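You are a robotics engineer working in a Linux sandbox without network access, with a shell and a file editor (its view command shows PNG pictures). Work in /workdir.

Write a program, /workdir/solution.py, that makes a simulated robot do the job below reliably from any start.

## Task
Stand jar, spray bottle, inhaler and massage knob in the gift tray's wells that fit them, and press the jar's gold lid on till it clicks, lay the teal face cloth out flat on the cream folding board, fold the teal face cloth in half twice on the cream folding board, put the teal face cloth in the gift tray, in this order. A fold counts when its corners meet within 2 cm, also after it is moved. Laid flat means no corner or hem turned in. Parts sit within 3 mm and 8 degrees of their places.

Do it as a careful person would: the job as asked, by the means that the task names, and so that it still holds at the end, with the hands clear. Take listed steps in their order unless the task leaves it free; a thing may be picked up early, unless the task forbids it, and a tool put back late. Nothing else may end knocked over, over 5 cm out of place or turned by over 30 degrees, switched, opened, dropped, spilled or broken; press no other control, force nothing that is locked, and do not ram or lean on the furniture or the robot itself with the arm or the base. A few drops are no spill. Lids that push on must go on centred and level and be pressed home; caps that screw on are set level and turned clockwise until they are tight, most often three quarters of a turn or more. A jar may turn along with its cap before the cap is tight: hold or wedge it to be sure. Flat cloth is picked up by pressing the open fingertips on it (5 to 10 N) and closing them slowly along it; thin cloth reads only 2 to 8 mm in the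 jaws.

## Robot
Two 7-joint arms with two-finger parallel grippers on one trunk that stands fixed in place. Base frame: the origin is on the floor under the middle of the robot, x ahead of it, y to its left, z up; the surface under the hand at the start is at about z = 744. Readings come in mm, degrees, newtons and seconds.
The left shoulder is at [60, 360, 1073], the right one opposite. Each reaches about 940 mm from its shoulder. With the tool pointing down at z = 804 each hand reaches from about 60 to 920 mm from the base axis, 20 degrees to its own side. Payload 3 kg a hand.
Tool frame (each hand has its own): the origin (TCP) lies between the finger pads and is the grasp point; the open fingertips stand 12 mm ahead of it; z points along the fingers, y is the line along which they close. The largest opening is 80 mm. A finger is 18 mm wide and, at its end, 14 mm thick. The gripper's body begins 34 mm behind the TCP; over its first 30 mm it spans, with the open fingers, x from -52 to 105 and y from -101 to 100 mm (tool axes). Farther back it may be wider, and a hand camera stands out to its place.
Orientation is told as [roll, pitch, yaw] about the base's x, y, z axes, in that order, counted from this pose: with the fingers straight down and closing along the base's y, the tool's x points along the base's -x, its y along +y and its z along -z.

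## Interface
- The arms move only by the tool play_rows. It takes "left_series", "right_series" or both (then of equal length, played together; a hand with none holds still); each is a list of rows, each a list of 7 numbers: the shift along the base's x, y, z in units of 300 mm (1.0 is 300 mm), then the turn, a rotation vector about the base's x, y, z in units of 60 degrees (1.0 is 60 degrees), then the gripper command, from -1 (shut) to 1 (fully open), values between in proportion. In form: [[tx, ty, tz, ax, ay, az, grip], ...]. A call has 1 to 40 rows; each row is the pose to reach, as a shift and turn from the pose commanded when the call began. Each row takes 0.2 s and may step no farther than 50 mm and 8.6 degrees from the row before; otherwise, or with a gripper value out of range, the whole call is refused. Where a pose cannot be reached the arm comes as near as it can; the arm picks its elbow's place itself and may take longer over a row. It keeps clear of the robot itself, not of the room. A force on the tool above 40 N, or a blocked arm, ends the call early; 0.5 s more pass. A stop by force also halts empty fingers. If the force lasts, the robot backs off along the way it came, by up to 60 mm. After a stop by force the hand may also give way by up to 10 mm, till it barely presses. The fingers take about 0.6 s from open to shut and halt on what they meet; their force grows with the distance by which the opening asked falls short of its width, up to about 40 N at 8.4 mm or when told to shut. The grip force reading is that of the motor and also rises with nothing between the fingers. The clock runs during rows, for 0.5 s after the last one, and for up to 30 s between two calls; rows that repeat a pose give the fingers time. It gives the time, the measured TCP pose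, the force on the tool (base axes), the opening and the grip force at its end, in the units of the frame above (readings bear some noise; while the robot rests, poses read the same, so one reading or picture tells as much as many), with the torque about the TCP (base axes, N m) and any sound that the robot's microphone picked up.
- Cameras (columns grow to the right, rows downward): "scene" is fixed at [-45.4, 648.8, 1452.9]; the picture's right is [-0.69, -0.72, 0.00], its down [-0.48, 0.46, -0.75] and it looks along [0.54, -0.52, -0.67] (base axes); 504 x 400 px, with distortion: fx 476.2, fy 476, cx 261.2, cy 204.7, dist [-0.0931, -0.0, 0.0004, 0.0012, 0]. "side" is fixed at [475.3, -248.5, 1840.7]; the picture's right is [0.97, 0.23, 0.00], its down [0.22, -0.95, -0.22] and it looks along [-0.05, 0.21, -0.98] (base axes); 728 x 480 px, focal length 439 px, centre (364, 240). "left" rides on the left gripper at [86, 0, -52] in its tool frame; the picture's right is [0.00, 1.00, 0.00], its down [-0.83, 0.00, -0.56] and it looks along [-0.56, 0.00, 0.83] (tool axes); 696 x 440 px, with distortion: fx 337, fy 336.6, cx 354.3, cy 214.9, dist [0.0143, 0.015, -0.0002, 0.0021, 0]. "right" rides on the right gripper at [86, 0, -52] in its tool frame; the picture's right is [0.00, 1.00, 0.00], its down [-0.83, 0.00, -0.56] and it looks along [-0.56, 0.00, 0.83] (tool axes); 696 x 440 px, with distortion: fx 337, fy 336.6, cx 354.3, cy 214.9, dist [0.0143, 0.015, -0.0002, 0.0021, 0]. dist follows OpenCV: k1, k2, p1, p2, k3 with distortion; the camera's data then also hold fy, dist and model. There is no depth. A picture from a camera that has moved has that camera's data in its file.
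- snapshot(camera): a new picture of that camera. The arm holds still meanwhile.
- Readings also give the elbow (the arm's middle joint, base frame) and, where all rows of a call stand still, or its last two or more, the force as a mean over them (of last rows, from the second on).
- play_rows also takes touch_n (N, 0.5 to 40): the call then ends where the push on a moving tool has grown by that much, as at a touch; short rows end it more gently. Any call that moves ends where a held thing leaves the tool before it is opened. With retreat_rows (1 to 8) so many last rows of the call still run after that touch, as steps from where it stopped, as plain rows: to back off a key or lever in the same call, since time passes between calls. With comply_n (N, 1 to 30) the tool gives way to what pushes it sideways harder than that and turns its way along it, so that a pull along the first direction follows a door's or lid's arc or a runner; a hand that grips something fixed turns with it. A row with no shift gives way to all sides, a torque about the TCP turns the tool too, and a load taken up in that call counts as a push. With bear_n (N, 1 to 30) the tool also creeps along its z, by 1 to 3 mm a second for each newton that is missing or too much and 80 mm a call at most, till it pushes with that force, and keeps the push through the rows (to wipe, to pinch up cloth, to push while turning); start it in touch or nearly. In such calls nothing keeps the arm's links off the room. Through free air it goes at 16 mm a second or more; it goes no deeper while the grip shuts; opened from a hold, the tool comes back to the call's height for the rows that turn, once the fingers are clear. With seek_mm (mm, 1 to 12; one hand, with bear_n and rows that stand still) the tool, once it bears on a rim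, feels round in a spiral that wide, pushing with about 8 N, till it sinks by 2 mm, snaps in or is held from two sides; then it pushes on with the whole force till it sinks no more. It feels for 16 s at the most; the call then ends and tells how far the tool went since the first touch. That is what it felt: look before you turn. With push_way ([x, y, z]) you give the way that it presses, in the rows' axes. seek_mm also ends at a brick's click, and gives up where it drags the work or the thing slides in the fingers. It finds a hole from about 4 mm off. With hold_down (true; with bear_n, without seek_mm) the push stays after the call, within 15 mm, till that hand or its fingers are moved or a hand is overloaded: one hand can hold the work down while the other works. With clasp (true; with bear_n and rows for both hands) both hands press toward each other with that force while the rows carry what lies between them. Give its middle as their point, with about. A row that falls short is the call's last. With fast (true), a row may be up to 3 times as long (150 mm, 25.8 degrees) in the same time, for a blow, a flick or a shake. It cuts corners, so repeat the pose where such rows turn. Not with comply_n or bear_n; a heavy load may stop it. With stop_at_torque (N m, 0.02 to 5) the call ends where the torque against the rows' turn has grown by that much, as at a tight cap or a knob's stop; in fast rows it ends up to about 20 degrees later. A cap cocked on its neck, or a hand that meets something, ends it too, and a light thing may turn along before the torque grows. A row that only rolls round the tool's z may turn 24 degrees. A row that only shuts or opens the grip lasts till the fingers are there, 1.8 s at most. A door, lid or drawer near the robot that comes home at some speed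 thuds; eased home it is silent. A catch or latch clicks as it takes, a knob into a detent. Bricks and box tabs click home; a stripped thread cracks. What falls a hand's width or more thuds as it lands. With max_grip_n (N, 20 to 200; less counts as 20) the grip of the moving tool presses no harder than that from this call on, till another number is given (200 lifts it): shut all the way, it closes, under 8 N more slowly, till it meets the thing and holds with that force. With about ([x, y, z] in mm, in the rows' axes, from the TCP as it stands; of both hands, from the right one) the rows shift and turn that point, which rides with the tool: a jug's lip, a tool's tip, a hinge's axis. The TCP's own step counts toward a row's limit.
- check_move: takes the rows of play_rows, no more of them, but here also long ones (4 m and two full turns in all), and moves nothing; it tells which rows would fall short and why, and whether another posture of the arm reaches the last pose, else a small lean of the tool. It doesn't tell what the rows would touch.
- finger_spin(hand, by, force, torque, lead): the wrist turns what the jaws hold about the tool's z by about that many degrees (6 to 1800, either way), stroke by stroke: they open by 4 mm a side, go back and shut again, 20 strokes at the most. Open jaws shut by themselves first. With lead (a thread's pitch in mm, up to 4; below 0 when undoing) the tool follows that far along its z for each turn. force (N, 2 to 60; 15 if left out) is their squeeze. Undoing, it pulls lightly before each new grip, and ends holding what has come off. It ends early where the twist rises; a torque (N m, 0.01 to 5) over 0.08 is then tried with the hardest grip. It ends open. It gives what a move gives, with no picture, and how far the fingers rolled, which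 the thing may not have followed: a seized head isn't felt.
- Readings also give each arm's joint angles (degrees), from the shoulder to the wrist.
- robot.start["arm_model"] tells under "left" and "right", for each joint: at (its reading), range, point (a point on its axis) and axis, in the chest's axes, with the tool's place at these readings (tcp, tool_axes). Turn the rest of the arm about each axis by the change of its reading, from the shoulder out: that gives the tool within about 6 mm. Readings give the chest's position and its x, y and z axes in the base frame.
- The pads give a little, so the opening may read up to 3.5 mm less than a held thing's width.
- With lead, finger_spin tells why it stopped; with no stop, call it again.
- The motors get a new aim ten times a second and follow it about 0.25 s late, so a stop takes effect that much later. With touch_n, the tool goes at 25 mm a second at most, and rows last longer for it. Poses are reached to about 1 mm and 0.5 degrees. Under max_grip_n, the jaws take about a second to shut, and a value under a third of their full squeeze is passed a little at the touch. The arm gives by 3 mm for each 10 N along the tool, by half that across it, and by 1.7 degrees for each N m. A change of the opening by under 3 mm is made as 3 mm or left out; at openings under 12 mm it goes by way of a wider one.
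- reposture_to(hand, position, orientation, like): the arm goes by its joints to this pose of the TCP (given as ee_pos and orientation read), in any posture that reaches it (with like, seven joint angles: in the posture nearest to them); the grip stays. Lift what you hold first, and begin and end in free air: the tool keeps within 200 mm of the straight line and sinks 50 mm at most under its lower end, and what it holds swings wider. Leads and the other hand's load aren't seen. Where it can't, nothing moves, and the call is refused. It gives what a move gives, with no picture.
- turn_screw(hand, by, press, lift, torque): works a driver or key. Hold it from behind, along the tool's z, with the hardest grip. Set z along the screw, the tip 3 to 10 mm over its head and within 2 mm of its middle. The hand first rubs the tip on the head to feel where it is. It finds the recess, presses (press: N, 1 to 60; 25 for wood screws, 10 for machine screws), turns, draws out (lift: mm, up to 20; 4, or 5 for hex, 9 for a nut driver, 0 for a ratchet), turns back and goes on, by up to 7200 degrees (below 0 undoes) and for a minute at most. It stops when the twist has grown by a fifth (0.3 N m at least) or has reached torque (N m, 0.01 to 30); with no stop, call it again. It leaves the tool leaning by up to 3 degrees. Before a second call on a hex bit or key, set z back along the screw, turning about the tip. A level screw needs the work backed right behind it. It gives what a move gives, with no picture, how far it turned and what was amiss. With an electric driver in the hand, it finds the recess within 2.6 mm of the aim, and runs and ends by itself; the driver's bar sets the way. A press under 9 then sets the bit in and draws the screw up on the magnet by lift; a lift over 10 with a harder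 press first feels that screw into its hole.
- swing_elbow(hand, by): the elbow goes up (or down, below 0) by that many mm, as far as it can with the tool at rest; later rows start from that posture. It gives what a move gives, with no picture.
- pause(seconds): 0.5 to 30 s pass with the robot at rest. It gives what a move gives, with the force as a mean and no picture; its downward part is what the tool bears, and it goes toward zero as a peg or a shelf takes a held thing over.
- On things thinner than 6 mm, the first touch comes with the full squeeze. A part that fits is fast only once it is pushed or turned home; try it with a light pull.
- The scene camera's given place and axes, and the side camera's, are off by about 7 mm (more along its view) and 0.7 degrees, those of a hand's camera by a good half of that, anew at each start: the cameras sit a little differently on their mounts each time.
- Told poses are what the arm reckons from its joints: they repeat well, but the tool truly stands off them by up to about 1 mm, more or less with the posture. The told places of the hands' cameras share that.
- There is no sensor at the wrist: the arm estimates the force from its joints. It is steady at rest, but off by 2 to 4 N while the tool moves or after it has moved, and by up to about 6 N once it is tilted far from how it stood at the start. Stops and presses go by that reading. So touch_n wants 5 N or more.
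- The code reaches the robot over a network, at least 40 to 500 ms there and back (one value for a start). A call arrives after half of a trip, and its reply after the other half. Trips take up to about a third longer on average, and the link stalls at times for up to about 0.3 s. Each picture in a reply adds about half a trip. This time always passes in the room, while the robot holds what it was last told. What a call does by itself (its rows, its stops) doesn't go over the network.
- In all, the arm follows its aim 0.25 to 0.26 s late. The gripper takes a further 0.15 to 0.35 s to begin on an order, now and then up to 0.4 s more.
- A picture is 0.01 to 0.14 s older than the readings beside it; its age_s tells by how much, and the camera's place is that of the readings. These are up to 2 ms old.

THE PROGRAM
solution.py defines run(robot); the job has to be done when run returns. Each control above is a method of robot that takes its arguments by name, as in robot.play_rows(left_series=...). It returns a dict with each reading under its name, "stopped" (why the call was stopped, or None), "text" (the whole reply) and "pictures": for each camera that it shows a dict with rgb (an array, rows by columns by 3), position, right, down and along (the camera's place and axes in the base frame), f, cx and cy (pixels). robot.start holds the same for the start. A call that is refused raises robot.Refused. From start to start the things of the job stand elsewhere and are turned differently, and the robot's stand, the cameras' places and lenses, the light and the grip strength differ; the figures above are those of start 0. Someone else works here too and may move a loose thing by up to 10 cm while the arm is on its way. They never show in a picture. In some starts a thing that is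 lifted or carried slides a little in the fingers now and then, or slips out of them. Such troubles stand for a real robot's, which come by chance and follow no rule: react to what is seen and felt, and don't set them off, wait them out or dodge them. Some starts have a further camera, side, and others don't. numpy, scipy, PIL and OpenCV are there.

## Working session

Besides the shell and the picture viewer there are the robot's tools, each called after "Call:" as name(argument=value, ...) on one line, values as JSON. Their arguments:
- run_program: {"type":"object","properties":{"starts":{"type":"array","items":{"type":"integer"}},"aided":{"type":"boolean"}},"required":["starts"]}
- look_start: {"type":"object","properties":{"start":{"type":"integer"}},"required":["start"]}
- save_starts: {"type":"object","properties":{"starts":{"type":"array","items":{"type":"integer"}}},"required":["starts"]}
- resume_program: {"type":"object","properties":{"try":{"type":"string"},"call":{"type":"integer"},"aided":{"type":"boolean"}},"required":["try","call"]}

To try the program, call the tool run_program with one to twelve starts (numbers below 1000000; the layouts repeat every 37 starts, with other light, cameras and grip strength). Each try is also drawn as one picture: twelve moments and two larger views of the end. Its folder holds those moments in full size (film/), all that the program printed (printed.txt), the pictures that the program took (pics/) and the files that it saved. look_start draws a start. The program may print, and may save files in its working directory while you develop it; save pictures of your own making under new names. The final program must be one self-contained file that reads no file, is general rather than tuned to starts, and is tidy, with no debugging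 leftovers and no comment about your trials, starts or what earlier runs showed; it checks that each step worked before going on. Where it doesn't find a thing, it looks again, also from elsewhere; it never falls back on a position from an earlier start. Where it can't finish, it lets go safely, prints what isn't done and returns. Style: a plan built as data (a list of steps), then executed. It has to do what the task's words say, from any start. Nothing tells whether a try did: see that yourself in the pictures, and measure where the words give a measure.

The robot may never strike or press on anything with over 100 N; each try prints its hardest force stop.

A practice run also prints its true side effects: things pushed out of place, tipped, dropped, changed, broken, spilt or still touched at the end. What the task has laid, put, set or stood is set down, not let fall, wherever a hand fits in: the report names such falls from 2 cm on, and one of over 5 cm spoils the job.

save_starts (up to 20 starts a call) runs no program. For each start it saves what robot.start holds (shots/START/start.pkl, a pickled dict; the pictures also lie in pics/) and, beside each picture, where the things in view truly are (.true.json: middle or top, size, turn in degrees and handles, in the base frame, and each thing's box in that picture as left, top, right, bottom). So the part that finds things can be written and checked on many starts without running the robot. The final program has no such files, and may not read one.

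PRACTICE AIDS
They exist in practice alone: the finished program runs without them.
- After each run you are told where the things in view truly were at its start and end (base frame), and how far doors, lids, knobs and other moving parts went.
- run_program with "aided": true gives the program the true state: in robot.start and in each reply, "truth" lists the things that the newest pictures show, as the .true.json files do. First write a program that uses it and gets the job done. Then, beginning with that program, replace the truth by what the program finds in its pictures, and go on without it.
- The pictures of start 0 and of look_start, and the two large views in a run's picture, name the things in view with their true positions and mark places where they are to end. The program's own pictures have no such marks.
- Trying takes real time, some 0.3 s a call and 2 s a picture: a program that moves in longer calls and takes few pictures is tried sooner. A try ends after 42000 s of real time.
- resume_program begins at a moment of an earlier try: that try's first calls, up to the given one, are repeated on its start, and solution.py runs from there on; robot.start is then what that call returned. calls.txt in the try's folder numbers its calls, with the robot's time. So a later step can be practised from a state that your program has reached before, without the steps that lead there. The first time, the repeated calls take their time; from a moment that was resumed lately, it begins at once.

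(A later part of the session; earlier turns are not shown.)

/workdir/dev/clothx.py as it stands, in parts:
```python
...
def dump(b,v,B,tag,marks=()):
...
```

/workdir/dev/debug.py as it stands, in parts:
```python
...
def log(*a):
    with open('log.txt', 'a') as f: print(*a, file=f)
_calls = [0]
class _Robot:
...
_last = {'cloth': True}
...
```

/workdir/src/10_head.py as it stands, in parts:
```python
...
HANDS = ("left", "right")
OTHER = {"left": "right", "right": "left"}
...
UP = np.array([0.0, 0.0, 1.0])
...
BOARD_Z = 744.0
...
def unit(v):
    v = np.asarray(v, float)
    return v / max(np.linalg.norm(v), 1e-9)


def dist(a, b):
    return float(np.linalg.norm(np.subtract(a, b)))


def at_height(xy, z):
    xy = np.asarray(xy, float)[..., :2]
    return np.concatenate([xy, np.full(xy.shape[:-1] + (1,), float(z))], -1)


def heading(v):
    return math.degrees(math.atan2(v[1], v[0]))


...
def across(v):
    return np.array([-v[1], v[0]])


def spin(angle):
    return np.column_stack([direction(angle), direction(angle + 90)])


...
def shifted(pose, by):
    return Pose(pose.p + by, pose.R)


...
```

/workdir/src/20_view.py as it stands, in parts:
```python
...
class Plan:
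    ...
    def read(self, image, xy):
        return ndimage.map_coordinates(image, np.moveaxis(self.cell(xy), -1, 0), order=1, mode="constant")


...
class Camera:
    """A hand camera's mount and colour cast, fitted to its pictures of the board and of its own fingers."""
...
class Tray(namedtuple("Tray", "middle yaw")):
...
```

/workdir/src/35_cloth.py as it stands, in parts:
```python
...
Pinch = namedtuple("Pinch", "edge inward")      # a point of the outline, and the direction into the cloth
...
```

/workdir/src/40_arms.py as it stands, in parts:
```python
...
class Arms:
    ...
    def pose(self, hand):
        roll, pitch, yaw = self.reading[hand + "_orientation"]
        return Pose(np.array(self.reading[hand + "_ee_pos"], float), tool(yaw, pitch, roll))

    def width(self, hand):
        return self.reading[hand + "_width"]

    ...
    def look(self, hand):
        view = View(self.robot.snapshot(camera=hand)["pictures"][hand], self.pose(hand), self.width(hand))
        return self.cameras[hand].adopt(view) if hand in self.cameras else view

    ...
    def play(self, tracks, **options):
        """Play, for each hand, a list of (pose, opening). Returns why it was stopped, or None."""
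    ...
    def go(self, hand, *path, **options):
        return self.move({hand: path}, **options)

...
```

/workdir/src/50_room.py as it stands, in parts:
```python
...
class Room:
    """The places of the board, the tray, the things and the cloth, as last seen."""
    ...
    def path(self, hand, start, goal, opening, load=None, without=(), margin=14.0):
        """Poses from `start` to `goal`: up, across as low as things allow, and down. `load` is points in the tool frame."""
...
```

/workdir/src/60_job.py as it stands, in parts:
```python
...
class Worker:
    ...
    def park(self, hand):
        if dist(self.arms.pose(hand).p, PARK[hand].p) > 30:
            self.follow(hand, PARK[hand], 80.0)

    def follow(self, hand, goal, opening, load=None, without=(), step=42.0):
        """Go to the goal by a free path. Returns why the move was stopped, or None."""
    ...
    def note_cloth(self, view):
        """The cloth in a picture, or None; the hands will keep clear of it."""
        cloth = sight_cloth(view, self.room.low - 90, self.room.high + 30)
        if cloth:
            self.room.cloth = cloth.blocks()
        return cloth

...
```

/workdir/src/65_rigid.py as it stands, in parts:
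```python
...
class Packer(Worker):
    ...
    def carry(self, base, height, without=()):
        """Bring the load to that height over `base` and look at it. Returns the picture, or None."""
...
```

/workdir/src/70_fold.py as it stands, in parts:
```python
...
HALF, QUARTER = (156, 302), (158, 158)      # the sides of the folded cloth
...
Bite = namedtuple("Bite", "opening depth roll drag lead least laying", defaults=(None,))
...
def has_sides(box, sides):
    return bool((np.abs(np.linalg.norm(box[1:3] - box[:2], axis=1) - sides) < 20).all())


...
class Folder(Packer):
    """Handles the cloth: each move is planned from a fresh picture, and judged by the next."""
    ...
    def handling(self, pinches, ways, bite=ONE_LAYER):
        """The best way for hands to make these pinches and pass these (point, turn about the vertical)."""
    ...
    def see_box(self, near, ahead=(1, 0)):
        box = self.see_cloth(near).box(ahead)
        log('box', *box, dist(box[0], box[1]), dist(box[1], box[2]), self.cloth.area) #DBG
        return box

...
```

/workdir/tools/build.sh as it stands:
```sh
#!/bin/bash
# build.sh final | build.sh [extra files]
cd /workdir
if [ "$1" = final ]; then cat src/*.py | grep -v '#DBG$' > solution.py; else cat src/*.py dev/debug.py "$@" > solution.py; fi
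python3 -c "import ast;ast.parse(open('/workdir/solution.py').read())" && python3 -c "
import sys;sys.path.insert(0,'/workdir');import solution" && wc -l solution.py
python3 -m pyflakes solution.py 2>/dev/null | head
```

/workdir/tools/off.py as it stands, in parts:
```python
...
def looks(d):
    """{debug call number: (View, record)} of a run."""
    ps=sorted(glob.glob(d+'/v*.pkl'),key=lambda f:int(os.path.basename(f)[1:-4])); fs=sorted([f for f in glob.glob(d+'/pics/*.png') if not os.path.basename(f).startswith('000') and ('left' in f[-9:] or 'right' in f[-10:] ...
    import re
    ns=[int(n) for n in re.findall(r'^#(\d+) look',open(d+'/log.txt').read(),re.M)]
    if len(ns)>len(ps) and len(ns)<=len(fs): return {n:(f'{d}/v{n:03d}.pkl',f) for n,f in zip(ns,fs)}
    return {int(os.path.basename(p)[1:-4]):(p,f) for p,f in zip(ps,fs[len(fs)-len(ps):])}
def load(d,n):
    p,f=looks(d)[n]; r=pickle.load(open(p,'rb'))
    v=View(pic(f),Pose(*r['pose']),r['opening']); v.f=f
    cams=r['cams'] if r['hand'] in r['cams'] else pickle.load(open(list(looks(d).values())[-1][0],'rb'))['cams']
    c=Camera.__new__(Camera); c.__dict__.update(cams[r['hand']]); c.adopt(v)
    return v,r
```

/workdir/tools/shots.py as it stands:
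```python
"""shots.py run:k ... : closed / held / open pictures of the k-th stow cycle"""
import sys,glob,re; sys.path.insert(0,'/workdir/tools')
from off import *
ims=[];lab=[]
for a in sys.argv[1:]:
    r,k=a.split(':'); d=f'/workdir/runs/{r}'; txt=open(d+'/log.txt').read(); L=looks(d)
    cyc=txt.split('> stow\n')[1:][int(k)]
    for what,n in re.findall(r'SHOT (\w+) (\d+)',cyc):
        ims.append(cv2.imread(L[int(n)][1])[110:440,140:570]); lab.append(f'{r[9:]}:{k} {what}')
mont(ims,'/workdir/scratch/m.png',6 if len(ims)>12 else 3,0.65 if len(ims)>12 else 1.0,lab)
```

View /workdir/scratch/m.png

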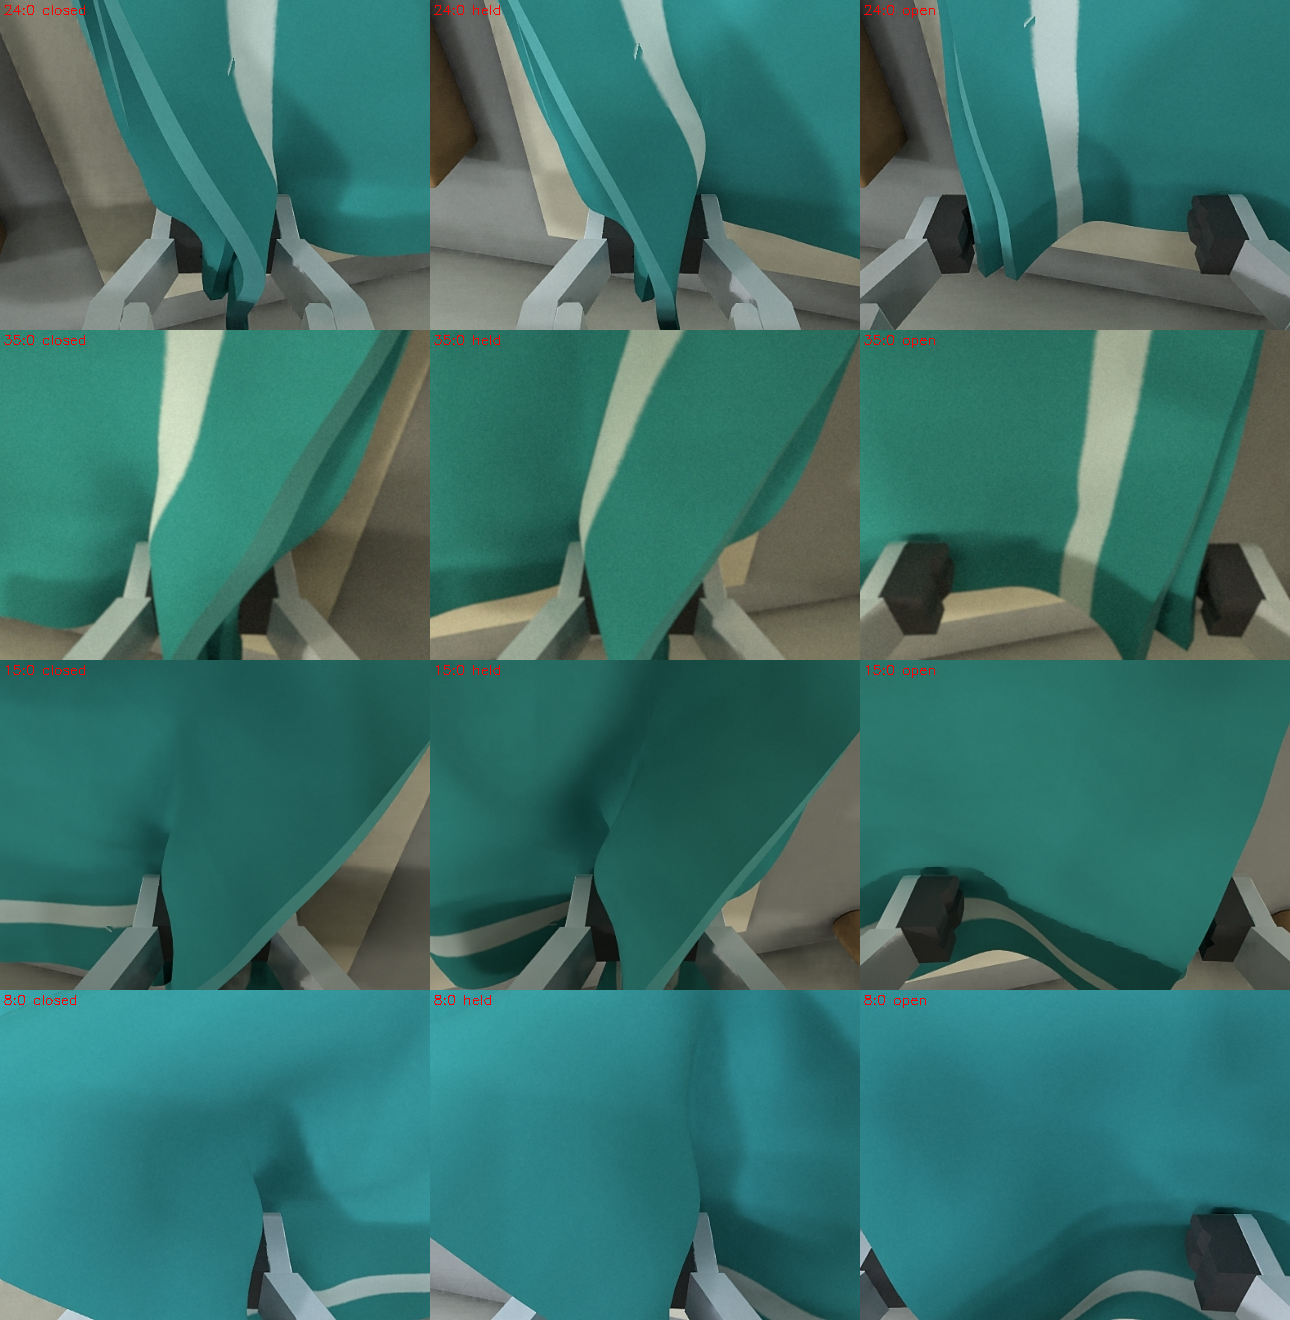

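```bash
cd /workdir; for r in runs/030_*; do echo -n "${r#*start}: "; awk '/^#[0-9]+ \[/{t=$2} /^#[0-9]+ look/{n=$1} /^SET/{print n,t; exit}' $r/log.txt | tr '\n' ' '; done; echo; grep -n -B12 -m1 "^SET" runs/030_start24/log.txt | cut -c1-150; sed -n '1,6p' runs/030_start24/calls.txt | cut -c1-150; sed -n 50,191p src/50_room.py | grep -n -E "def |^class" ; grep -n "def crowding" -A22 src/50_room.py; grep -n "def reaching" -A12 src/50_room.py
```

```text
0: #153 [370.7 13: #194 [489.0 15: #158 [389.5 18: #99 [231.8 19: #210 [511.0 2: #101 [275.8 24: #99 [252.3 3: #102 [236.3 35: #101 [253.2 5: #121 [334.6 8: #102 [249.4 9: #118 [287.0 
172-box [599.7  64.4] [758.6  60.7] [762.3 216.8] [603.3 220.5] 159.00340965019137 156.20912636665133 23598.0
173-> corners_meet [[599.7  64.4]
174- [758.6  60.7]
175- [762.3 216.8]
176- [603.3 220.5]] 1
177-#98 [252.3 +8s] 9  L [744.6, 60.4, 912.2] [-0.1, 2.2, 0.1] w80.1 g0.1 F[-1.0, -0.1, 1.2] J[25, 47, -2, 70, 3, 64, 22] 
178-#99 look left ([[740.0, 72.0, 772.0], [749.0, 71.0, 750.0], [745.0, 65.0, 754.0], [742.0, 63.0, 765.0]], 0.27, 782.0)
179-tips 82.29843378047758 [741.1  72. ] [743.9  65.7] [742.4  64.2]
180-close look 7.9
181-< corners_meet True
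182-< fold_again True
183-> stow
184:SET 0 0
1 2.5 s play_rows
2 2.8 s snapshot
3 3.3 s snapshot
4 6.0 s play_rows
5 9.9 s play_rows
6 10.2 s snapshot
2:def on_its_side(thing, held):
9:class Room:
12:    def __init__(self, board):
21:    def floor_at(self, xy):
30:    def stands_level(self, thing, stance):
33:    def blocks(self, without=()):
49:    def hard_blocks(self):
52:    def crowding(self, hand, pose, opening, blocks):
67:    def near(self, point, without=()):
70:    def usual_holds(self, thing, stance):
84:    def awkward_holds(self, thing, stance):
100:    def grasps(self, hand, thing, stance, without=(), awkward=False):
112:    def putting(self, hand, held, base, opening, without=()):
120:    def transfers(self, thing, stance, goal, without=(), laying=False, awkward=False):
132:    def reaching(self, hand, point, yaw):
101:    def crowding(self, hand, pose, opening, blocks):
102-        """What speaks against this pose of the hand; infinite where it is out of reach or touches something."""
103-        reach = reach_left(hand, pose)
104-        if reach < 0:
105-            return math.inf
106-        points = pose.p + hand_points(opening) @ pose.R.T
107-        wall = self.wall - points[:, 0].max()
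108-        beside, above = gaps(points[points[:, 2] < pose.p[2] + 130], blocks)
109-        clear = np.maximum(beside, above).min(0)
110-        soft = np.array([block.soft for block in blocks])
111-        if wall < 4 or (clear[~soft] < 2.5).any():
112-            return math.inf
113-        return float((np.maximum(12 - clear[~soft], 0) ** 2).sum() + 4 * max(5 - clear[soft].min(initial=5), 0)
114-                     + max(15 - wall, 0) ** 2 + 0.2 * max(20 - reach, 0) ** 2)
115-
116-    def near(self, point, without=()):
117-        return [block for block in self.blocks(without) if gaps(point[None], [block])[0] < 220]
118-
119-    def usual_holds(self, thing, stance):
120-        """Poses of the hand round a thing's upper end: (cost, pose, width, opening)."""
121-        axis, widths = stance.R[:, 2], (thing.grip_width, thing.grip_width + GRIP_SLACK)
122-        if tilt(stance) < 20:
123-            foot = stance.p - (np.clip(stance.p[0] + 27 - self.wall, 0, 6), 0, 0)
181:    def reaching(self, hand, point, yaw):
182-        """The hand at this point, leaning, swung round and raised no more than it has to be: (cost, pose)."""
183-        axis = at_height(across(direction(bearing(hand, point))), 0)
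184-        blocks = self.hard_blocks()
185-        for rise, swing in itertools.product((0, 14), (0, 20, -20)):
186-            poses = [(lean, Pose(point + rise * UP, turn(axis, -lean) @ tool(yaw + swing))) for lean in (0, 8, 16, 22, 27, 35, -12, -25)]
187-            cost, pose = min(((self.crowding(hand, pose, CLOTH_BITE, blocks) + abs(lean), pose) for lean, pose in poses), key=first)
188-            if cost < math.inf:
189-                break
190-        return cost + abs(swing) + 2 * rise, pose
191-
192-    def pinching(self, hand, pinch, bite):
193-        """The ways to set the open fingertips on the cloth, one on each side of its edge: (cost, yaw, pose)."""
```

```bash
cd /workdir; cat > dev/carry.py <<'E'

# carry experiments, resumed from a folded state; the variant comes from a queue
import json as _json, glob as _glob, os as _os
def _corners():
    c = [t for t in _last['truth'] if t['name'] == 'teal face cloth']
    return np.array(c[0]['own_corners']) if c else None
def _carry(self, v, home):
    arms = self.arms; box = self.cloth.box((1, 0)); side = self.side
    ahead = unit(box[1] - box[0]); aside = side * across(ahead); middle = box.mean(0)
    halves = dist(box[0], box[1]) / 2, dist(box[1], box[2]) / 2
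    out, along, half = {'spine': (-aside, ahead, halves[1]), 'near': (-ahead, aside, halves[0]), 'free': (aside, ahead, halves[1])}[v['where']]
    bite = Bite(v.get('opening', 56.0), v.get('depth', 24), v.get('roll', 12), 0, v.get('lead', 34), 8, v.get('laying', 0))
    pinch = Pinch(middle + half * out + v.get('off', 0) * along, -out); off = v.get('off', 0) * along
    change = -heading(ahead); S = spin(change)
    ways = [(at_height(middle + s * out + off, BOARD_Z + up), 0) for s, up in v.get('lift', ((30, 100), (0, 220)))]
    ways += [(at_height(home + S @ (s * out + off), BOARD_Z + up), change)
             for s, up in v.get('land', ((-85, 220), (-85, 160), (-55, 120), (0, 85), (30, 58))) + ((half - bite.lead, v.get('height', 36)),)]
    plan = min((self.handling({hand: pinch}, {hand: ways}, bite) for hand in HANDS), key=first)
    if plan.cost == math.inf: print('no plan'); return False
    (hand, path), = plan.paths.items()
    before = _corners(); log('> stow')
    self.park(OTHER[hand]); self.follow(hand, shifted(path[0], 60 * UP), bite.opening)
    arms.go(hand, shifted(path[0], 22 * UP)); arms.go(hand, shifted(path[0], -6 * UP), touch_n=5)
    here = arms.pose(hand)
    arms.play({hand: [(shifted(here, at_height(-out * v.get('scoop', 0) * (1 - share), 0)), bite.opening * share) for share in (1, 1, 1, 0.7, 0.4, 0, 0)]}, bear_n=v.get('bear', 6))
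    w = arms.width(hand)
    log('SHOT closed', _calls[0] + 1); arms.robot.snapshot(camera=hand); c1 = _corners()
    arms.go(hand, *path[1:5], step=24.0); arms.play({hand: [(path[4], 0.0)] * 4}); arms.go(hand, *path[5:], step=24.0)
    log('SHOT held', _calls[0] + 1); arms.robot.snapshot(camera=hand); c2 = _corners()
    arms.play({hand: [(arms.pose(hand), v.get('release', 56.0))]})
    log('SHOT open', _calls[0] + 1); arms.robot.snapshot(camera=hand)
    arms.go(hand, shifted(arms.pose(hand), 90 * UP), step=30.0)
    box = self.see_box(home); after = _corners()
    o = np.argsort(before[:, 2])
    def rel(c, S):
        if c is None: return '-'
        d = (c[o, :2] - c[o[0], :2]) @ S
        return f"sp{max(dist(a[:2], b[:2]) for a, b in itertools.combinations(c, 2)):.0f} u{np.round(d[1:] @ aside).astype(int).tolist()} v{np.round(d[1:] @ ahead).astype(int).tolist()}".replace(' ', '').replace('u', ' u').replace('v', ' v')
    text = f"{hand[0]} w{w} {rel(before, np.eye(2))} | closed {rel(c1, np.eye(2))} | held {rel(c2, S)} | end {rel(after, S)} z{(after[o, 2] - 744).astype(int).tolist()} landed {S.T @ (box.mean(0) - home) @ out:.0f} box {dist(box[0], box[1]):.0f}x{dist(box[1], box[2]):.0f}"
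    log('RES', text); open('/workdir/scratch/carry.txt', 'a').write(f"{_os.path.basename(_os.getcwd())} {v} {text}\n")
    return has_sides(box, QUARTER)
def run(robot):
    s = robot.start; found = None
    for f in sorted(_glob.glob('/workdir/runs/030_*/v*.pkl')):
        r = _pickle.load(open(f, 'rb'))
        if r['tray'] and dist(r['pose'][0], s[r['hand'] + '_ee_pos']) < 1.0 and abs(r['clock'] - s['clock']) < 1: found = r; break
    queue = _json.load(open('/workdir/scratch/queue.json')); v = queue.pop(0); _json.dump(queue, open('/workdir/scratch/queue.json', 'w'))
    v = {k: tuple(map(tuple, x)) if isinstance(x, list) else x for k, x in v.items()}
    try:
        self = Folder(_Robot(robot))
        for h, c in found['cams'].items():
            self.arms.cameras[h] = Camera.__new__(Camera); self.arms.cameras[h].__dict__.update(c)
        self.room = Room(found['board']); self.room.tray = Tray(*found['tray'])
        self.arms.opening = {h: s[h + '_width'] for h in HANDS}
        self.side = found['extra']['side']
        self.note_cloth(self.arms.look(found['hand'])); home = self.see_box(None).mean(0)
        for _ in range(v.get('n', 2)):
            if not _carry(self, v, home): break
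    except BaseException: log(_tb.format_exc()); print(_tb.format_exc()[-300:])
E
tools/build.sh dev/carry.py; cat > scratch/queue.json <<'E'
[{"where":"spine"},{"where":"spine","scoop":22},{"where":"near"},{"where":"free","laying":6}]
E
: > scratch/carry.txt; grep -E "^(98|99|100) " runs/030_start24/calls.txt
```

```text
2313 solution.py
98 252.3 s play_rows
99 252.6 s snapshot
100 254.8 s play_rows
```

Call:
resume_program(try="030_start24", call=99, aided=true)

```text
start 24: the program ran to its end; ended at 317 s after 33 calls; force stops 0; side effects: none; picture: runs/031_start24/film.png
truly, at the start (base frame, mm): brown gift tray middle [613.0, -89.0, 755.0], turned -89.0 degrees; green balm jar middle [727.0, 522.0, 759.0], turned -98.0 degrees; sealed spray bottle middle [642.0, 671.0, 779.0], turned 166.0 degrees; white inhaler stick middle [726.0, 672.0, 773.0], turned 91.0 degrees; wooden massage knob middle [599.0, 484.0, 769.0], turned -91.0 degrees; gold lid middle [727.0, 438.0, 748.0], turned -180.0 degrees; teal face cloth middle [494.0, 584.0, 762.0], its own corners [[596.0, 607.0, 743.0], [507.0, 533.0, 743.0], [511.0, 466.0, 743.0], [534.0, 690.0, 743.0]], 28% lying open; cream folding board top [622.0, 225.0, 744.0], turned -90.0 degrees; gift tray top [581.0, -89.0, 744.0], turned -89.0 degrees
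truly, at the end (base frame, mm): brown gift tray middle [613.0, -89.0, 755.0], turned -89.0 degrees; green balm jar middle [727.0, 522.0, 759.0], turned -98.0 degrees; sealed spray bottle middle [642.0, 671.0, 779.0], turned 166.0 degrees; white inhaler stick middle [726.0, 672.0, 773.0], turned 91.0 degrees; wooden massage knob middle [599.0, 484.0, 769.0], turned -91.0 degrees; gold lid middle [727.0, 438.0, 748.0], turned -180.0 degrees; teal face cloth middle [679.0, 151.0, 757.0], its own corners [[756.0, 91.0, 770.0], [759.0, 103.0, 749.0], [753.0, 82.0, 747.0], [750.0, 75.0, 760.0]], 26% lying open; cream folding board top [622.0, 225.0, 744.0], turned -90.0 degrees; gift tray top [581.0, -89.0, 744.0], turned -89.0 degrees; yellow balm box middle [475.0, -471.0, 781.0], turned 0.0 degrees; red inhaler box middle [479.0, -539.0, 781.0], turned 0.0 degrees; purple roll-on box middle [479.0, -403.0, 781.0], turned 0.0 degrees; blue spray box middle [475.0, -335.0, 781.0], turned 0.0 degrees; small brown order carton left bottom flap middle [423.0, -690.0, 748.0], turned to 0.0 degrees (shut 90.0, open 0.0); small brown order carton front bottom flap middle [419.0, -715.0, 742.0], turned to 0.0 degrees (shut 90.0, open 0.0); small brown order carton left wall middle [510.0, -690.0, 748.0], turned to 2.0 degrees (shut 90.0, open 0.0)
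truly, parts that move: small brown order carton left bottom flap turns from 90 (shut) to 0 (open) degrees: 0 at the start, 0 to 0 on the way, 0 at the end; small brown order carton left wall turns from 90 (shut) to 0 (open) degrees: 2 at the start, 2 to 2 on the way, 2 at the end; small brown order carton front bottom flap turns from 90 (shut) to 0 (open) degrees: 0 at the start, 0 to 0 on the way, 0 at the end
```

```bash
cd /workdir; cat scratch/carry.txt; python3 - <<'E'
s=open('tools/shots.py').read()
s=s.replace("L=looks(d)\n","ns=[int(n) for n in re.findall(r'^#(\\d+) look',txt,re.M)]; fs=sorted([f for f in glob.glob(d+'/pics/*.png') if 'left' in f[-9:] or 'right' in f[-10:]],key=lambda f:int(f.split('/')[-1].split('_')[0])); L={n:(0,f) for n,f in zip(ns,fs[len(fs)-len(ns):])}\n")
s=s.replace("[110:440,140:570]","[40:440,90:620]").replace("0.65 if len(ims)>12 else 1.0","0.52 if len(ims)>12 else 0.7")
open('tools/shots.py','w').write(s)
E
python3 tools/shots.py 031_start24:0 031_start24:1
```

```text
031_start24 {'where': 'spine'} l w13.5 sp11 u[6,8,-1] v[-4,-7,-9] | closed sp11 u[7,9,-1] v[-3,-6,-9] | held sp20 u[14,20,7] v[5,1,4] | end sp19 u[14,19,6] v[4,-1,3] z[3, 3, 19, 27] landed 15 box 155x162
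031_start24 {'where': 'spine'} l w13.3 sp19 u[14,19,6] v[4,-1,3] | closed sp18 u[13,18,4] v[1,-3,-1] | held sp30 u[21,28,12] v[-7,-10,-3] | end sp29 u[21,28,12] v[-6,-9,-3] z[5, 3, 16, 26] landed 10 box 155x165
```

View /workdir/scratch/m.png

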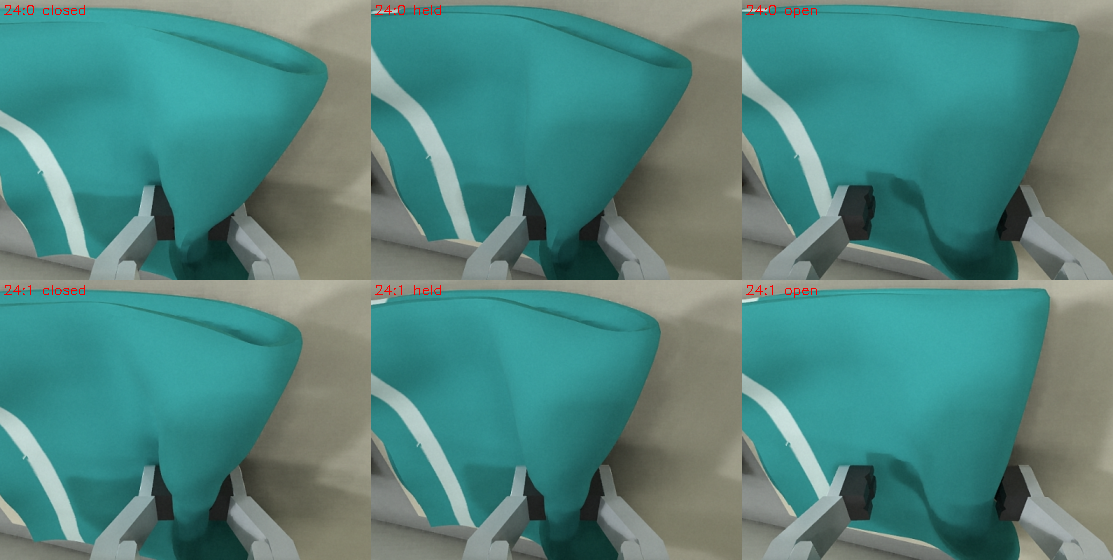

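```bash
cd /workdir; cat > scratch/queue.json <<'E'
[{"where":"spine","land":[[-140,220],[-140,160],[-110,115],[-60,75],[-10,45],[20,36]]},{"where":"near"},{"where":"free","laying":6}]
E
```

```text
(no output)
```

Call:
resume_program(try="030_start24", call=99, aided=true)

```text
start 24: the program ran to its end; ended at 320 s after 33 calls; force stops 0; side effects: none; picture: runs/032_start24/film.png
truly, at the start (base frame, mm): brown gift tray middle [613.0, -89.0, 755.0], turned -89.0 degrees; green balm jar middle [727.0, 522.0, 759.0], turned -98.0 degrees; sealed spray bottle middle [642.0, 671.0, 779.0], turned 166.0 degrees; white inhaler stick middle [726.0, 672.0, 773.0], turned 91.0 degrees; wooden massage knob middle [599.0, 484.0, 769.0], turned -91.0 degrees; gold lid middle [727.0, 438.0, 748.0], turned -180.0 degrees; teal face cloth middle [494.0, 584.0, 762.0], its own corners [[596.0, 607.0, 743.0], [507.0, 533.0, 743.0], [511.0, 466.0, 743.0], [534.0, 690.0, 743.0]], 28% lying open; cream folding board top [622.0, 225.0, 744.0], turned -90.0 degrees; gift tray top [581.0, -89.0, 744.0], turned -89.0 degrees
truly, at the end (base frame, mm): brown gift tray middle [613.0, -89.0, 755.0], turned -89.0 degrees; green balm jar middle [727.0, 522.0, 759.0], turned -98.0 degrees; sealed spray bottle middle [642.0, 671.0, 779.0], turned 166.0 degrees; white inhaler stick middle [726.0, 672.0, 773.0], turned 91.0 degrees; wooden massage knob middle [599.0, 484.0, 769.0], turned -91.0 degrees; gold lid middle [727.0, 438.0, 748.0], turned -180.0 degrees; teal face cloth middle [677.0, 154.0, 757.0], its own corners [[753.0, 94.0, 770.0], [750.0, 85.0, 747.0], [751.0, 87.0, 752.0], [743.0, 79.0, 763.0]], 26% lying open; cream folding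 board top [622.0, 225.0, 744.0], turned -90.0 degrees; gift tray top [581.0, -89.0, 744.0], turned -89.0 degrees; yellow balm box middle [475.0, -471.0, 781.0], turned 0.0 degrees; red inhaler box middle [479.0, -539.0, 781.0], turned 0.0 degrees; purple roll-on box middle [479.0, -403.0, 781.0], turned 0.0 degrees; blue spray box middle [475.0, -335.0, 781.0], turned 0.0 degrees; small brown order carton left bottom flap middle [423.0, -690.0, 748.0], turned to 0.0 degrees (shut 90.0, open 0.0); small brown order carton front bottom flap middle [419.0, -715.0, 742.0], turned to 0.0 degrees (shut 90.0, open 0.0); small brown order carton left wall middle [510.0, -690.0, 748.0], turned to 2.0 degrees (shut 90.0, open 0.0)
truly, parts that move: small brown order carton left bottom flap turns from 90 (shut) to 0 (open) degrees: 0 at the start, 0 to 0 on the way, 0 at the end; small brown order carton front bottom flap turns from 90 (shut) to 0 (open) degrees: 0 at the start, 0 to 0 on the way, 0 at the end; small brown order carton left wall turns from 90 (shut) to 0 (open) degrees: 2 at the start, 2 to 2 on the way, 2 at the end
```

Call:
resume_program(try="030_start24", call=99, aided=true)

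```text
start 24: the program ran to its end; ended at 257 s after 3 calls; force stops 0; side effects: none; picture: runs/033_start24/film.png
truly, at the start (base frame, mm): brown gift tray middle [613.0, -89.0, 755.0], turned -89.0 degrees; green balm jar middle [727.0, 522.0, 759.0], turned -98.0 degrees; sealed spray bottle middle [642.0, 671.0, 779.0], turned 166.0 degrees; white inhaler stick middle [726.0, 672.0, 773.0], turned 91.0 degrees; wooden massage knob middle [599.0, 484.0, 769.0], turned -91.0 degrees; gold lid middle [727.0, 438.0, 748.0], turned -180.0 degrees; teal face cloth middle [494.0, 584.0, 762.0], its own corners [[596.0, 607.0, 743.0], [507.0, 533.0, 743.0], [511.0, 466.0, 743.0], [534.0, 690.0, 743.0]], 28% lying open; cream folding board top [622.0, 225.0, 744.0], turned -90.0 degrees; gift tray top [581.0, -89.0, 744.0], turned -89.0 degrees
truly, at the end (base frame, mm): brown gift tray middle [613.0, -89.0, 755.0], turned -89.0 degrees; green balm jar middle [727.0, 522.0, 759.0], turned -98.0 degrees; sealed spray bottle middle [642.0, 671.0, 779.0], turned 166.0 degrees; white inhaler stick middle [726.0, 672.0, 773.0], turned 91.0 degrees; wooden massage knob middle [599.0, 484.0, 769.0], turned -91.0 degrees; gold lid middle [727.0, 438.0, 748.0], turned -180.0 degrees; teal face cloth middle [677.0, 141.0, 756.0], its own corners [[740.0, 72.0, 772.0], [749.0, 71.0, 750.0], [745.0, 65.0, 754.0], [742.0, 63.0, 765.0]], 27% lying open; cream folding board top [622.0, 225.0, 744.0], turned -90.0 degrees; gift tray top [581.0, -89.0, 744.0], turned -89.0 degrees; yellow balm box middle [475.0, -471.0, 781.0], turned 0.0 degrees; red inhaler box middle [479.0, -539.0, 781.0], turned 0.0 degrees; purple roll-on box middle [479.0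, -403.0, 781.0], turned 0.0 degrees; blue spray box middle [475.0, -335.0, 781.0], turned 0.0 degrees; small brown order carton left bottom flap middle [423.0, -690.0, 748.0], turned to 0.0 degrees (shut 90.0, open 0.0); small brown order carton front bottom flap middle [419.0, -715.0, 742.0], turned to 0.0 degrees (shut 90.0, open 0.0); small brown order carton left wall middle [510.0, -690.0, 748.0], turned to 2.0 degrees (shut 90.0, open 0.0)
truly, parts that move: small brown order carton left bottom flap turns from 90 (shut) to 0 (open) degrees: 0 at the start, 0 to 0 on the way, 0 at the end; small brown order carton front bottom flap turns from 90 (shut) to 0 (open) degrees: 0 at the start, 0 to 0 on the way, 0 at the end; small brown order carton left wall turns from 90 (shut) to 0 (open) degrees: 2 at the start, 2 to 2 on the way, 2 at the end
no plan
```

Call:
resume_program(try="030_start24", call=99, aided=true)

```text
start 24: the program ran to its end; ended at 316 s after 33 calls; force stops 0; side effects: none; picture: runs/034_start24/film.png
truly, at the start (base frame, mm): brown gift tray middle [613.0, -89.0, 755.0], turned -89.0 degrees; green balm jar middle [727.0, 522.0, 759.0], turned -98.0 degrees; sealed spray bottle middle [642.0, 671.0, 779.0], turned 166.0 degrees; white inhaler stick middle [726.0, 672.0, 773.0], turned 91.0 degrees; wooden massage knob middle [599.0, 484.0, 769.0], turned -91.0 degrees; gold lid middle [727.0, 438.0, 748.0], turned -180.0 degrees; teal face cloth middle [494.0, 584.0, 762.0], its own corners [[596.0, 607.0, 743.0], [507.0, 533.0, 743.0], [511.0, 466.0, 743.0], [534.0, 690.0, 743.0]], 28% lying open; cream folding board top [622.0, 225.0, 744.0], turned -90.0 degrees; gift tray top [581.0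, -89.0, 744.0], turned -89.0 degrees
truly, at the end (base frame, mm): brown gift tray middle [613.0, -89.0, 755.0], turned -89.0 degrees; green balm jar middle [727.0, 522.0, 759.0], turned -98.0 degrees; sealed spray bottle middle [642.0, 671.0, 779.0], turned 166.0 degrees; white inhaler stick middle [726.0, 672.0, 773.0], turned 91.0 degrees; wooden massage knob middle [599.0, 484.0, 769.0], turned -91.0 degrees; gold lid middle [727.0, 438.0, 748.0], turned -180.0 degrees; teal face cloth middle [679.0, 149.0, 758.0], its own corners [[743.0, 68.0, 760.0], [735.0, 125.0, 747.0], [738.0, 60.0, 747.0], [740.0, 61.0, 753.0]], 28% lying open; cream folding board top [622.0, 225.0, 744.0], turned -90.0 degrees; gift tray top [581.0, -89.0, 744.0], turned -89.0 degrees; yellow balm box middle [475.0, -471.0, 781.0], turned 0.0 degrees; red inhaler box middle [479.0, -539.0, 781.0], turned 0.0 degrees; purple roll-on box middle [479.0, -403.0, 781.0], turned 0.0 degrees; blue spray box middle [475.0, -335.0, 781.0], turned 0.0 degrees; small brown order carton left bottom flap middle [423.0, -690.0, 748.0], turned to 0.0 degrees (shut 90.0, open 0.0); small brown order carton front bottom flap middle [419.0, -715.0, 742.0], turned to 0.0 degrees (shut 90.0, open 0.0); small brown order carton left wall middle [510.0, -690.0, 748.0], turned to 2.0 degrees (shut 90.0, open 0.0)
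truly, parts that move: small brown order carton left bottom flap turns from 90 (shut) to 0 (open) degrees: 0 at the start, 0 to 0 on the way, 0 at the end; small brown order carton front bottom flap turns from 90 (shut) to 0 (open) degrees: 0 at the start, 0 to 0 on the way, 0 at the end; small brown order carton left wall turns from 90 (shut) to 0 (open) degrees: 2 at the start, 2 to 2 on the way, 2 at the end
```

```bash
cd /workdir; tail -n +3 scratch/carry.txt | sed 's/_start24//; s/, /,/g'
```

```text
032 {'where': 'spine','land': ((-140,220),(-140,160),(-110,115),(-60,75),(-10,45),(20,36))} l w13.8 sp11 u[6,8,-1] v[-4,-7,-9] | closed sp11 u[6,8,-2] v[-4,-7,-9] | held sp16 u[5,12,0] v[-6,-11,-6] | end sp16 u[5,12,-2] v[-5,-11,-6] z[5,9,20,26] landed 11 box 156x159
032 {'where': 'spine','land': ((-140,220),(-140,160),(-110,115),(-60,75),(-10,45),(20,36))} l w13.5 sp16 u[5,12,-2] v[-5,-11,-6] | closed sp16 u[6,12,-2] v[-5,-11,-6] | held sp15 u[-3,5,-8] v[1,-7,1] | end sp18 u[-2,6,-9] v[1,-7,3] z[3,8,19,26] landed 14 box 156x157
034 {'where': 'free','laying': 6} l w10.9 sp11 u[6,8,-1] v[-4,-7,-9] | closed sp28 u[4,4,-21] v[-6,-10,2] | held sp29 u[11,11,-12] v[-2,-9,8] | end sp15 u[12,15,8] v[4,3,5] z[3,5,15,22] landed 5 box 159x157
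034 {'where': 'free','laying': 6} l w10.9 sp15 u[12,15,8] v[4,3,5] | closed sp27 u[12,12,-11] v[-8,-15,-1] | held sp63 u[61,58,31] v[-15,-14,7] | end sp65 u[65,64,57] v[3,5,8] z[3,3,9,16] landed -11 box 154x181
```

```bash
cd /workdir; python3 - <<'E'
s=open('dev/carry.py').read()
s=s.replace("'free': (aside, ahead, halves[1])}","'free': (aside, ahead, halves[1]),\n        'diag': (unit(-aside - ahead), unit(ahead - aside), math.hypot(*halves) - 5)}")
open('dev/carry.py','w').write(s)
E
tools/build.sh dev/carry.py; cat > scratch/queue.json <<'E'
[{"where":"diag","n":3,"depth":26,"lead":36,"lift":[[40,120],[0,260]],"land":[[-130,260],[-130,215],[-100,160],[-45,105],[10,65],[45,45]]},
 {"where":"spine","n":3,"off":25,"laying":5,"land":[[-140,220],[-140,160],[-110,115],[-60,75],[-10,45],[20,36]]}]
E
```

```text
2314 solution.py
```

Call:
resume_program(try="030_start24", call=99, aided=true)

```text
start 24: the program ran to its end; ended at 293 s after 18 calls; force stops 0; side effects: none; picture: runs/035_start24/film.png
truly, at the start (base frame, mm): brown gift tray middle [613.0, -89.0, 755.0], turned -89.0 degrees; green balm jar middle [727.0, 522.0, 759.0], turned -98.0 degrees; sealed spray bottle middle [642.0, 671.0, 779.0], turned 166.0 degrees; white inhaler stick middle [726.0, 672.0, 773.0], turned 91.0 degrees; wooden massage knob middle [599.0, 484.0, 769.0], turned -91.0 degrees; gold lid middle [727.0, 438.0, 748.0], turned -180.0 degrees; teal face cloth middle [494.0, 584.0, 762.0], its own corners [[596.0, 607.0, 743.0], [507.0, 533.0, 743.0], [511.0, 466.0, 743.0], [534.0, 690.0, 743.0]], 28% lying open; cream folding board top [622.0, 225.0, 744.0], turned -90.0 degrees; gift tray top [581.0, -89.0, 744.0], turned -89.0 degrees
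truly, at the end (base frame, mm): brown gift tray middle [613.0, -89.0, 755.0], turned -89.0 degrees; green balm jar middle [727.0, 522.0, 759.0], turned -98.0 degrees; sealed spray bottle middle [642.0, 671.0, 779.0], turned 166.0 degrees; white inhaler stick middle [726.0, 672.0, 773.0], turned 91.0 degrees; wooden massage knob middle [599.0, 484.0, 769.0], turned -91.0 degrees; gold lid middle [727.0, 438.0, 748.0], turned -180.0 degrees; teal face cloth middle [672.0, 147.0, 757.0], its own corners [[730.0, 78.0, 772.0], [773.0, 98.0, 755.0], [725.0, 73.0, 750.0], [719.0, 61.0, 762.0]], 29% lying open; cream folding board top [622.0, 225.0, 744.0], turned -90.0 degrees; gift tray top [581.0, -89.0, 744.0], turned -89.0 degrees; yellow balm box middle [475.0, -471.0, 781.0], turned 0.0 degrees; red inhaler box middle [479.0, -539.0, 781.0], turned 0.0 degrees; purple roll-on box middle [479.0, -403.0, 781.0], turned 0.0 degrees; blue spray box middle [475.0, -335.0, 781.0], turned 0.0 degrees; small brown order carton left bottom flap middle [423.0, -690.0, 748.0], turned to 0.0 degrees (shut 90.0, open 0.0); small brown order carton front bottom flap middle [419.0, -715.0, 742.0], turned to 0.0 degrees (shut 90.0, open 0.0); small brown order carton left wall middle [510.0, -690.0, 748.0], turned to 2.0 degrees (shut 90.0, open 0.0)
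truly, parts that move: small brown order carton left bottom flap turns from 90 (shut) to 0 (open) degrees: 0 at the start, 0 to 0 on the way, 0 at the end; small brown order carton front bottom flap turns from 90 (shut) to 0 (open) degrees: 0 at the start, 0 to 0 on the way, 0 at the end; small brown order carton left wall turns from 90 (shut) to 0 (open) degrees: 2 at the start, 2 to 2 on the way, 2 at the end
```

Call:
resume_program(try="030_start24", call=99, aided=true)

```text
start 24: the program ran to its end; ended at 352 s after 48 calls; force stops 0; side effects: none; picture: runs/036_start24/film.png
truly, at the start (base frame, mm): brown gift tray middle [613.0, -89.0, 755.0], turned -89.0 degrees; green balm jar middle [727.0, 522.0, 759.0], turned -98.0 degrees; sealed spray bottle middle [642.0, 671.0, 779.0], turned 166.0 degrees; white inhaler stick middle [726.0, 672.0, 773.0], turned 91.0 degrees; wooden massage knob middle [599.0, 484.0, 769.0], turned -91.0 degrees; gold lid middle [727.0, 438.0, 748.0], turned -180.0 degrees; teal face cloth middle [494.0, 584.0, 762.0], its own corners [[596.0, 607.0, 743.0], [507.0, 533.0, 743.0], [511.0, 466.0, 743.0], [534.0, 690.0, 743.0]], 28% lying open; cream folding board top [622.0, 225.0, 744.0], turned -90.0 degrees; gift tray top [581.0, -89.0, 744.0], turned -89.0 degrees
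truly, at the end (base frame, mm): brown gift tray middle [613.0, -89.0, 755.0], turned -89.0 degrees; green balm jar middle [727.0, 522.0, 759.0], turned -98.0 degrees; sealed spray bottle middle [642.0, 671.0, 779.0], turned 166.0 degrees; white inhaler stick middle [726.0, 672.0, 773.0], turned 91.0 degrees; wooden massage knob middle [599.0, 484.0, 769.0], turned -91.0 degrees; gold lid middle [727.0, 438.0, 748.0], turned -180.0 degrees; teal face cloth middle [679.0, 148.0, 757.0], its own corners [[753.0, 90.0, 769.0], [761.0, 90.0, 751.0], [753.0, 83.0, 751.0], [744.0, 78.0, 756.0]], 26% lying open; cream folding board top [622.0, 225.0, 744.0], turned -90.0 degrees; gift tray top [581.0, -89.0, 744.0], turned -89.0 degrees; yellow balm box middle [475.0, -471.0, 781.0], turned 0.0 degrees; red inhaler box middle [479.0, -539.0, 781.0], turned 0.0 degrees; purple roll-on box middle [479.0, -403.0, 781.0], turned 0.0 degrees; blue spray box middle [475.0, -335.0, 781.0], turned 0.0 degrees; small brown order carton left bottom flap middle [423.0, -690.0, 748.0], turned to 0.0 degrees (shut 90.0, open 0.0); small brown order carton front bottom flap middle [419.0, -715.0, 742.0], turned to 0.0 degrees (shut 90.0, open 0.0); small brown order carton left wall middle [510.0, -690.0, 748.0], turned to 2.0 degrees (shut 90.0, open 0.0)
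truly, parts that move: small brown order carton left bottom flap turns from 90 (shut) to 0 (open) degrees: 0 at the start, 0 to 0 on the way, 0 at the end; small brown order carton front bottom flap turns from 90 (shut) to 0 (open) degrees: 0 at the start, 0 to 0 on the way, 0 at the end; small brown order carton left wall turns from 90 (shut) to 0 (open) degrees: 2 at the start, 2 to 2 on the way, 2 at the end
```

```bash
cd /workdir; tail -n +7 scratch/carry.txt | sed 's/_start24 {.*}//; s/, /,/g'; python3 tools/shots.py 035_start24:0 035_start24:1
```

```text
035 l w10.9 sp11 u[6,8,-1] v[-4,-7,-9] | closed sp11 u[7,8,-2] v[-3,-7,-9] | held sp66 u[25,36,20] v[-48,-55,-44] | end sp65 u[25,37,20] v[-48,-54,-43] z[11,6,18,28] landed 1 box 185x169
036 l w14.0 sp11 u[6,8,-1] v[-4,-7,-9] | closed sp11 u[6,8,-3] v[-4,-7,-9] | held sp20 u[8,15,3] v[-4,-13,-9] | end sp20 u[8,15,2] v[-5,-13,-9] z[6,8,19,25] landed 5 box 155x158
036 l w12.7 sp20 u[7,14,1] v[-6,-14,-9] | closed sp17 u[8,12,-2] v[-5,-12,-8] | held sp23 u[9,17,4] v[-9,-16,-11] | end sp23 u[8,15,3] v[-9,-17,-11] z[7,7,19,24] landed 5 box 156x157
036 l w13.0 sp23 u[7,13,2] v[-10,-19,-11] | closed sp21 u[8,13,0] v[-9,-17,-10] | held sp21 u[7,13,0] v[-8,-16,-8] | end sp21 u[7,12,0] v[-8,-17,-8] z[7,7,12,25] landed 8 box 155x157Traceback (most recent call last):
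  File "/workdir/tools/shots.py", line 7, in <module>
    cyc=txt.split('> stow\n')[1:][int(k)]
        ~~~~~~~~~~~~~~~~~~~~~~~~~^^^^^^^^
IndexError: list index out of range
```

```bash
cd /workdir; python3 - <<'E'
s=open('dev/carry.py').read()
s=s.replace("change = -heading(ahead); S = spin(change)","change = -heading(ahead) + v.get('turn', 0); S = spin(change)")
s=s.replace("    box = self.see_box(home); after = _corners()","    box = self.see_box(home); after = _corners()\n    if v.get('turn'): v['n'] = 0")
s=s.replace("        for _ in range(v.get('n', 2)):\n            if not _carry(self, v, home): break","        for _ in range(v.get('n', 2)):\n            if not _carry(self, v, home) or not v.get('n', 2): break")
open('dev/carry.py','w').write(s)
E
tools/build.sh dev/carry.py; cat > scratch/queue.json <<'E'
[{"where":"near","turn":-90,"land":[[-140,220],[-140,160],[-110,115],[-60,75],[-10,45],[20,36]]},
 {"where":"spine","n":3,"off":8,"laying":0,"height":26,"lift":[[60,90],[40,215]],"land":[[-110,215],[-110,165],[-75,120],[-25,80],[15,45]]}]
E
```

```text
2315 solution.py
```

Call:
resume_program(try="030_start24", call=99, aided=true)

```text
start 24: the program ran to its end; ended at 291 s after 18 calls; force stops 0; side effects: none; picture: runs/037_start24/film.png
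truly, at the start (base frame, mm): brown gift tray middle [613.0, -89.0, 755.0], turned -89.0 degrees; green balm jar middle [727.0, 522.0, 759.0], turned -98.0 degrees; sealed spray bottle middle [642.0, 671.0, 779.0], turned 166.0 degrees; white inhaler stick middle [726.0, 672.0, 773.0], turned 91.0 degrees; wooden massage knob middle [599.0, 484.0, 769.0], turned -91.0 degrees; gold lid middle [727.0, 438.0, 748.0], turned -180.0 degrees; teal face cloth middle [494.0, 584.0, 762.0], its own corners [[596.0, 607.0, 743.0], [507.0, 533.0, 743.0], [511.0, 466.0, 743.0], [534.0, 690.0, 743.0]], 28% lying open; cream folding board top [622.0, 225.0, 744.0], turned -90.0 degrees; gift tray top [581.0, -89.0, 744.0], turned -89.0 degrees
truly, at the end (base frame, mm): brown gift tray middle [613.0, -89.0, 755.0], turned -89.0 degrees; green balm jar middle [727.0, 522.0, 759.0], turned -98.0 degrees; sealed spray bottle middle [642.0, 671.0, 779.0], turned 166.0 degrees; white inhaler stick middle [726.0, 672.0, 773.0], turned 91.0 degrees; wooden massage knob middle [599.0, 484.0, 769.0], turned -91.0 degrees; gold lid middle [727.0, 438.0, 748.0], turned -180.0 degrees; teal face cloth middle [679.0, 154.0, 757.0], its own corners [[614.0, 88.0, 768.0], [606.0, 85.0, 754.0], [600.0, 112.0, 764.0], [605.0, 88.0, 761.0]], 26% lying open; cream folding board top [622.0, 225.0, 744.0], turned -90.0 degrees; gift tray top [581.0, -89.0, 744.0], turned -89.0 degrees; yellow balm box middle [475.0, -471.0, 781.0], turned 0.0 degrees; red inhaler box middle [479.0, -539.0, 781.0], turned 0.0 degrees; purple roll-on box middle [479.0, -403.0, 781.0], turned 0.0 degrees; blue spray box middle [475.0, -335.0, 781.0], turned 0.0 degrees; small brown order carton left bottom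 flap middle [423.0, -690.0, 748.0], turned to 0.0 degrees (shut 90.0, open 0.0); small brown order carton front bottom flap middle [419.0, -715.0, 742.0], turned to 0.0 degrees (shut 90.0, open 0.0); small brown order carton left wall middle [510.0, -690.0, 748.0], turned to 2.0 degrees (shut 90.0, open 0.0)
truly, parts that move: small brown order carton left bottom flap turns from 90 (shut) to 0 (open) degrees: 0 at the start, 0 to 0 on the way, 0 at the end; small brown order carton front bottom flap turns from 90 (shut) to 0 (open) degrees: 0 at the start, 0 to 0 on the way, 0 at the end; small brown order carton left wall turns from 90 (shut) to 0 (open) degrees: 2 at the start, 2 to 2 on the way, 2 at the end
```

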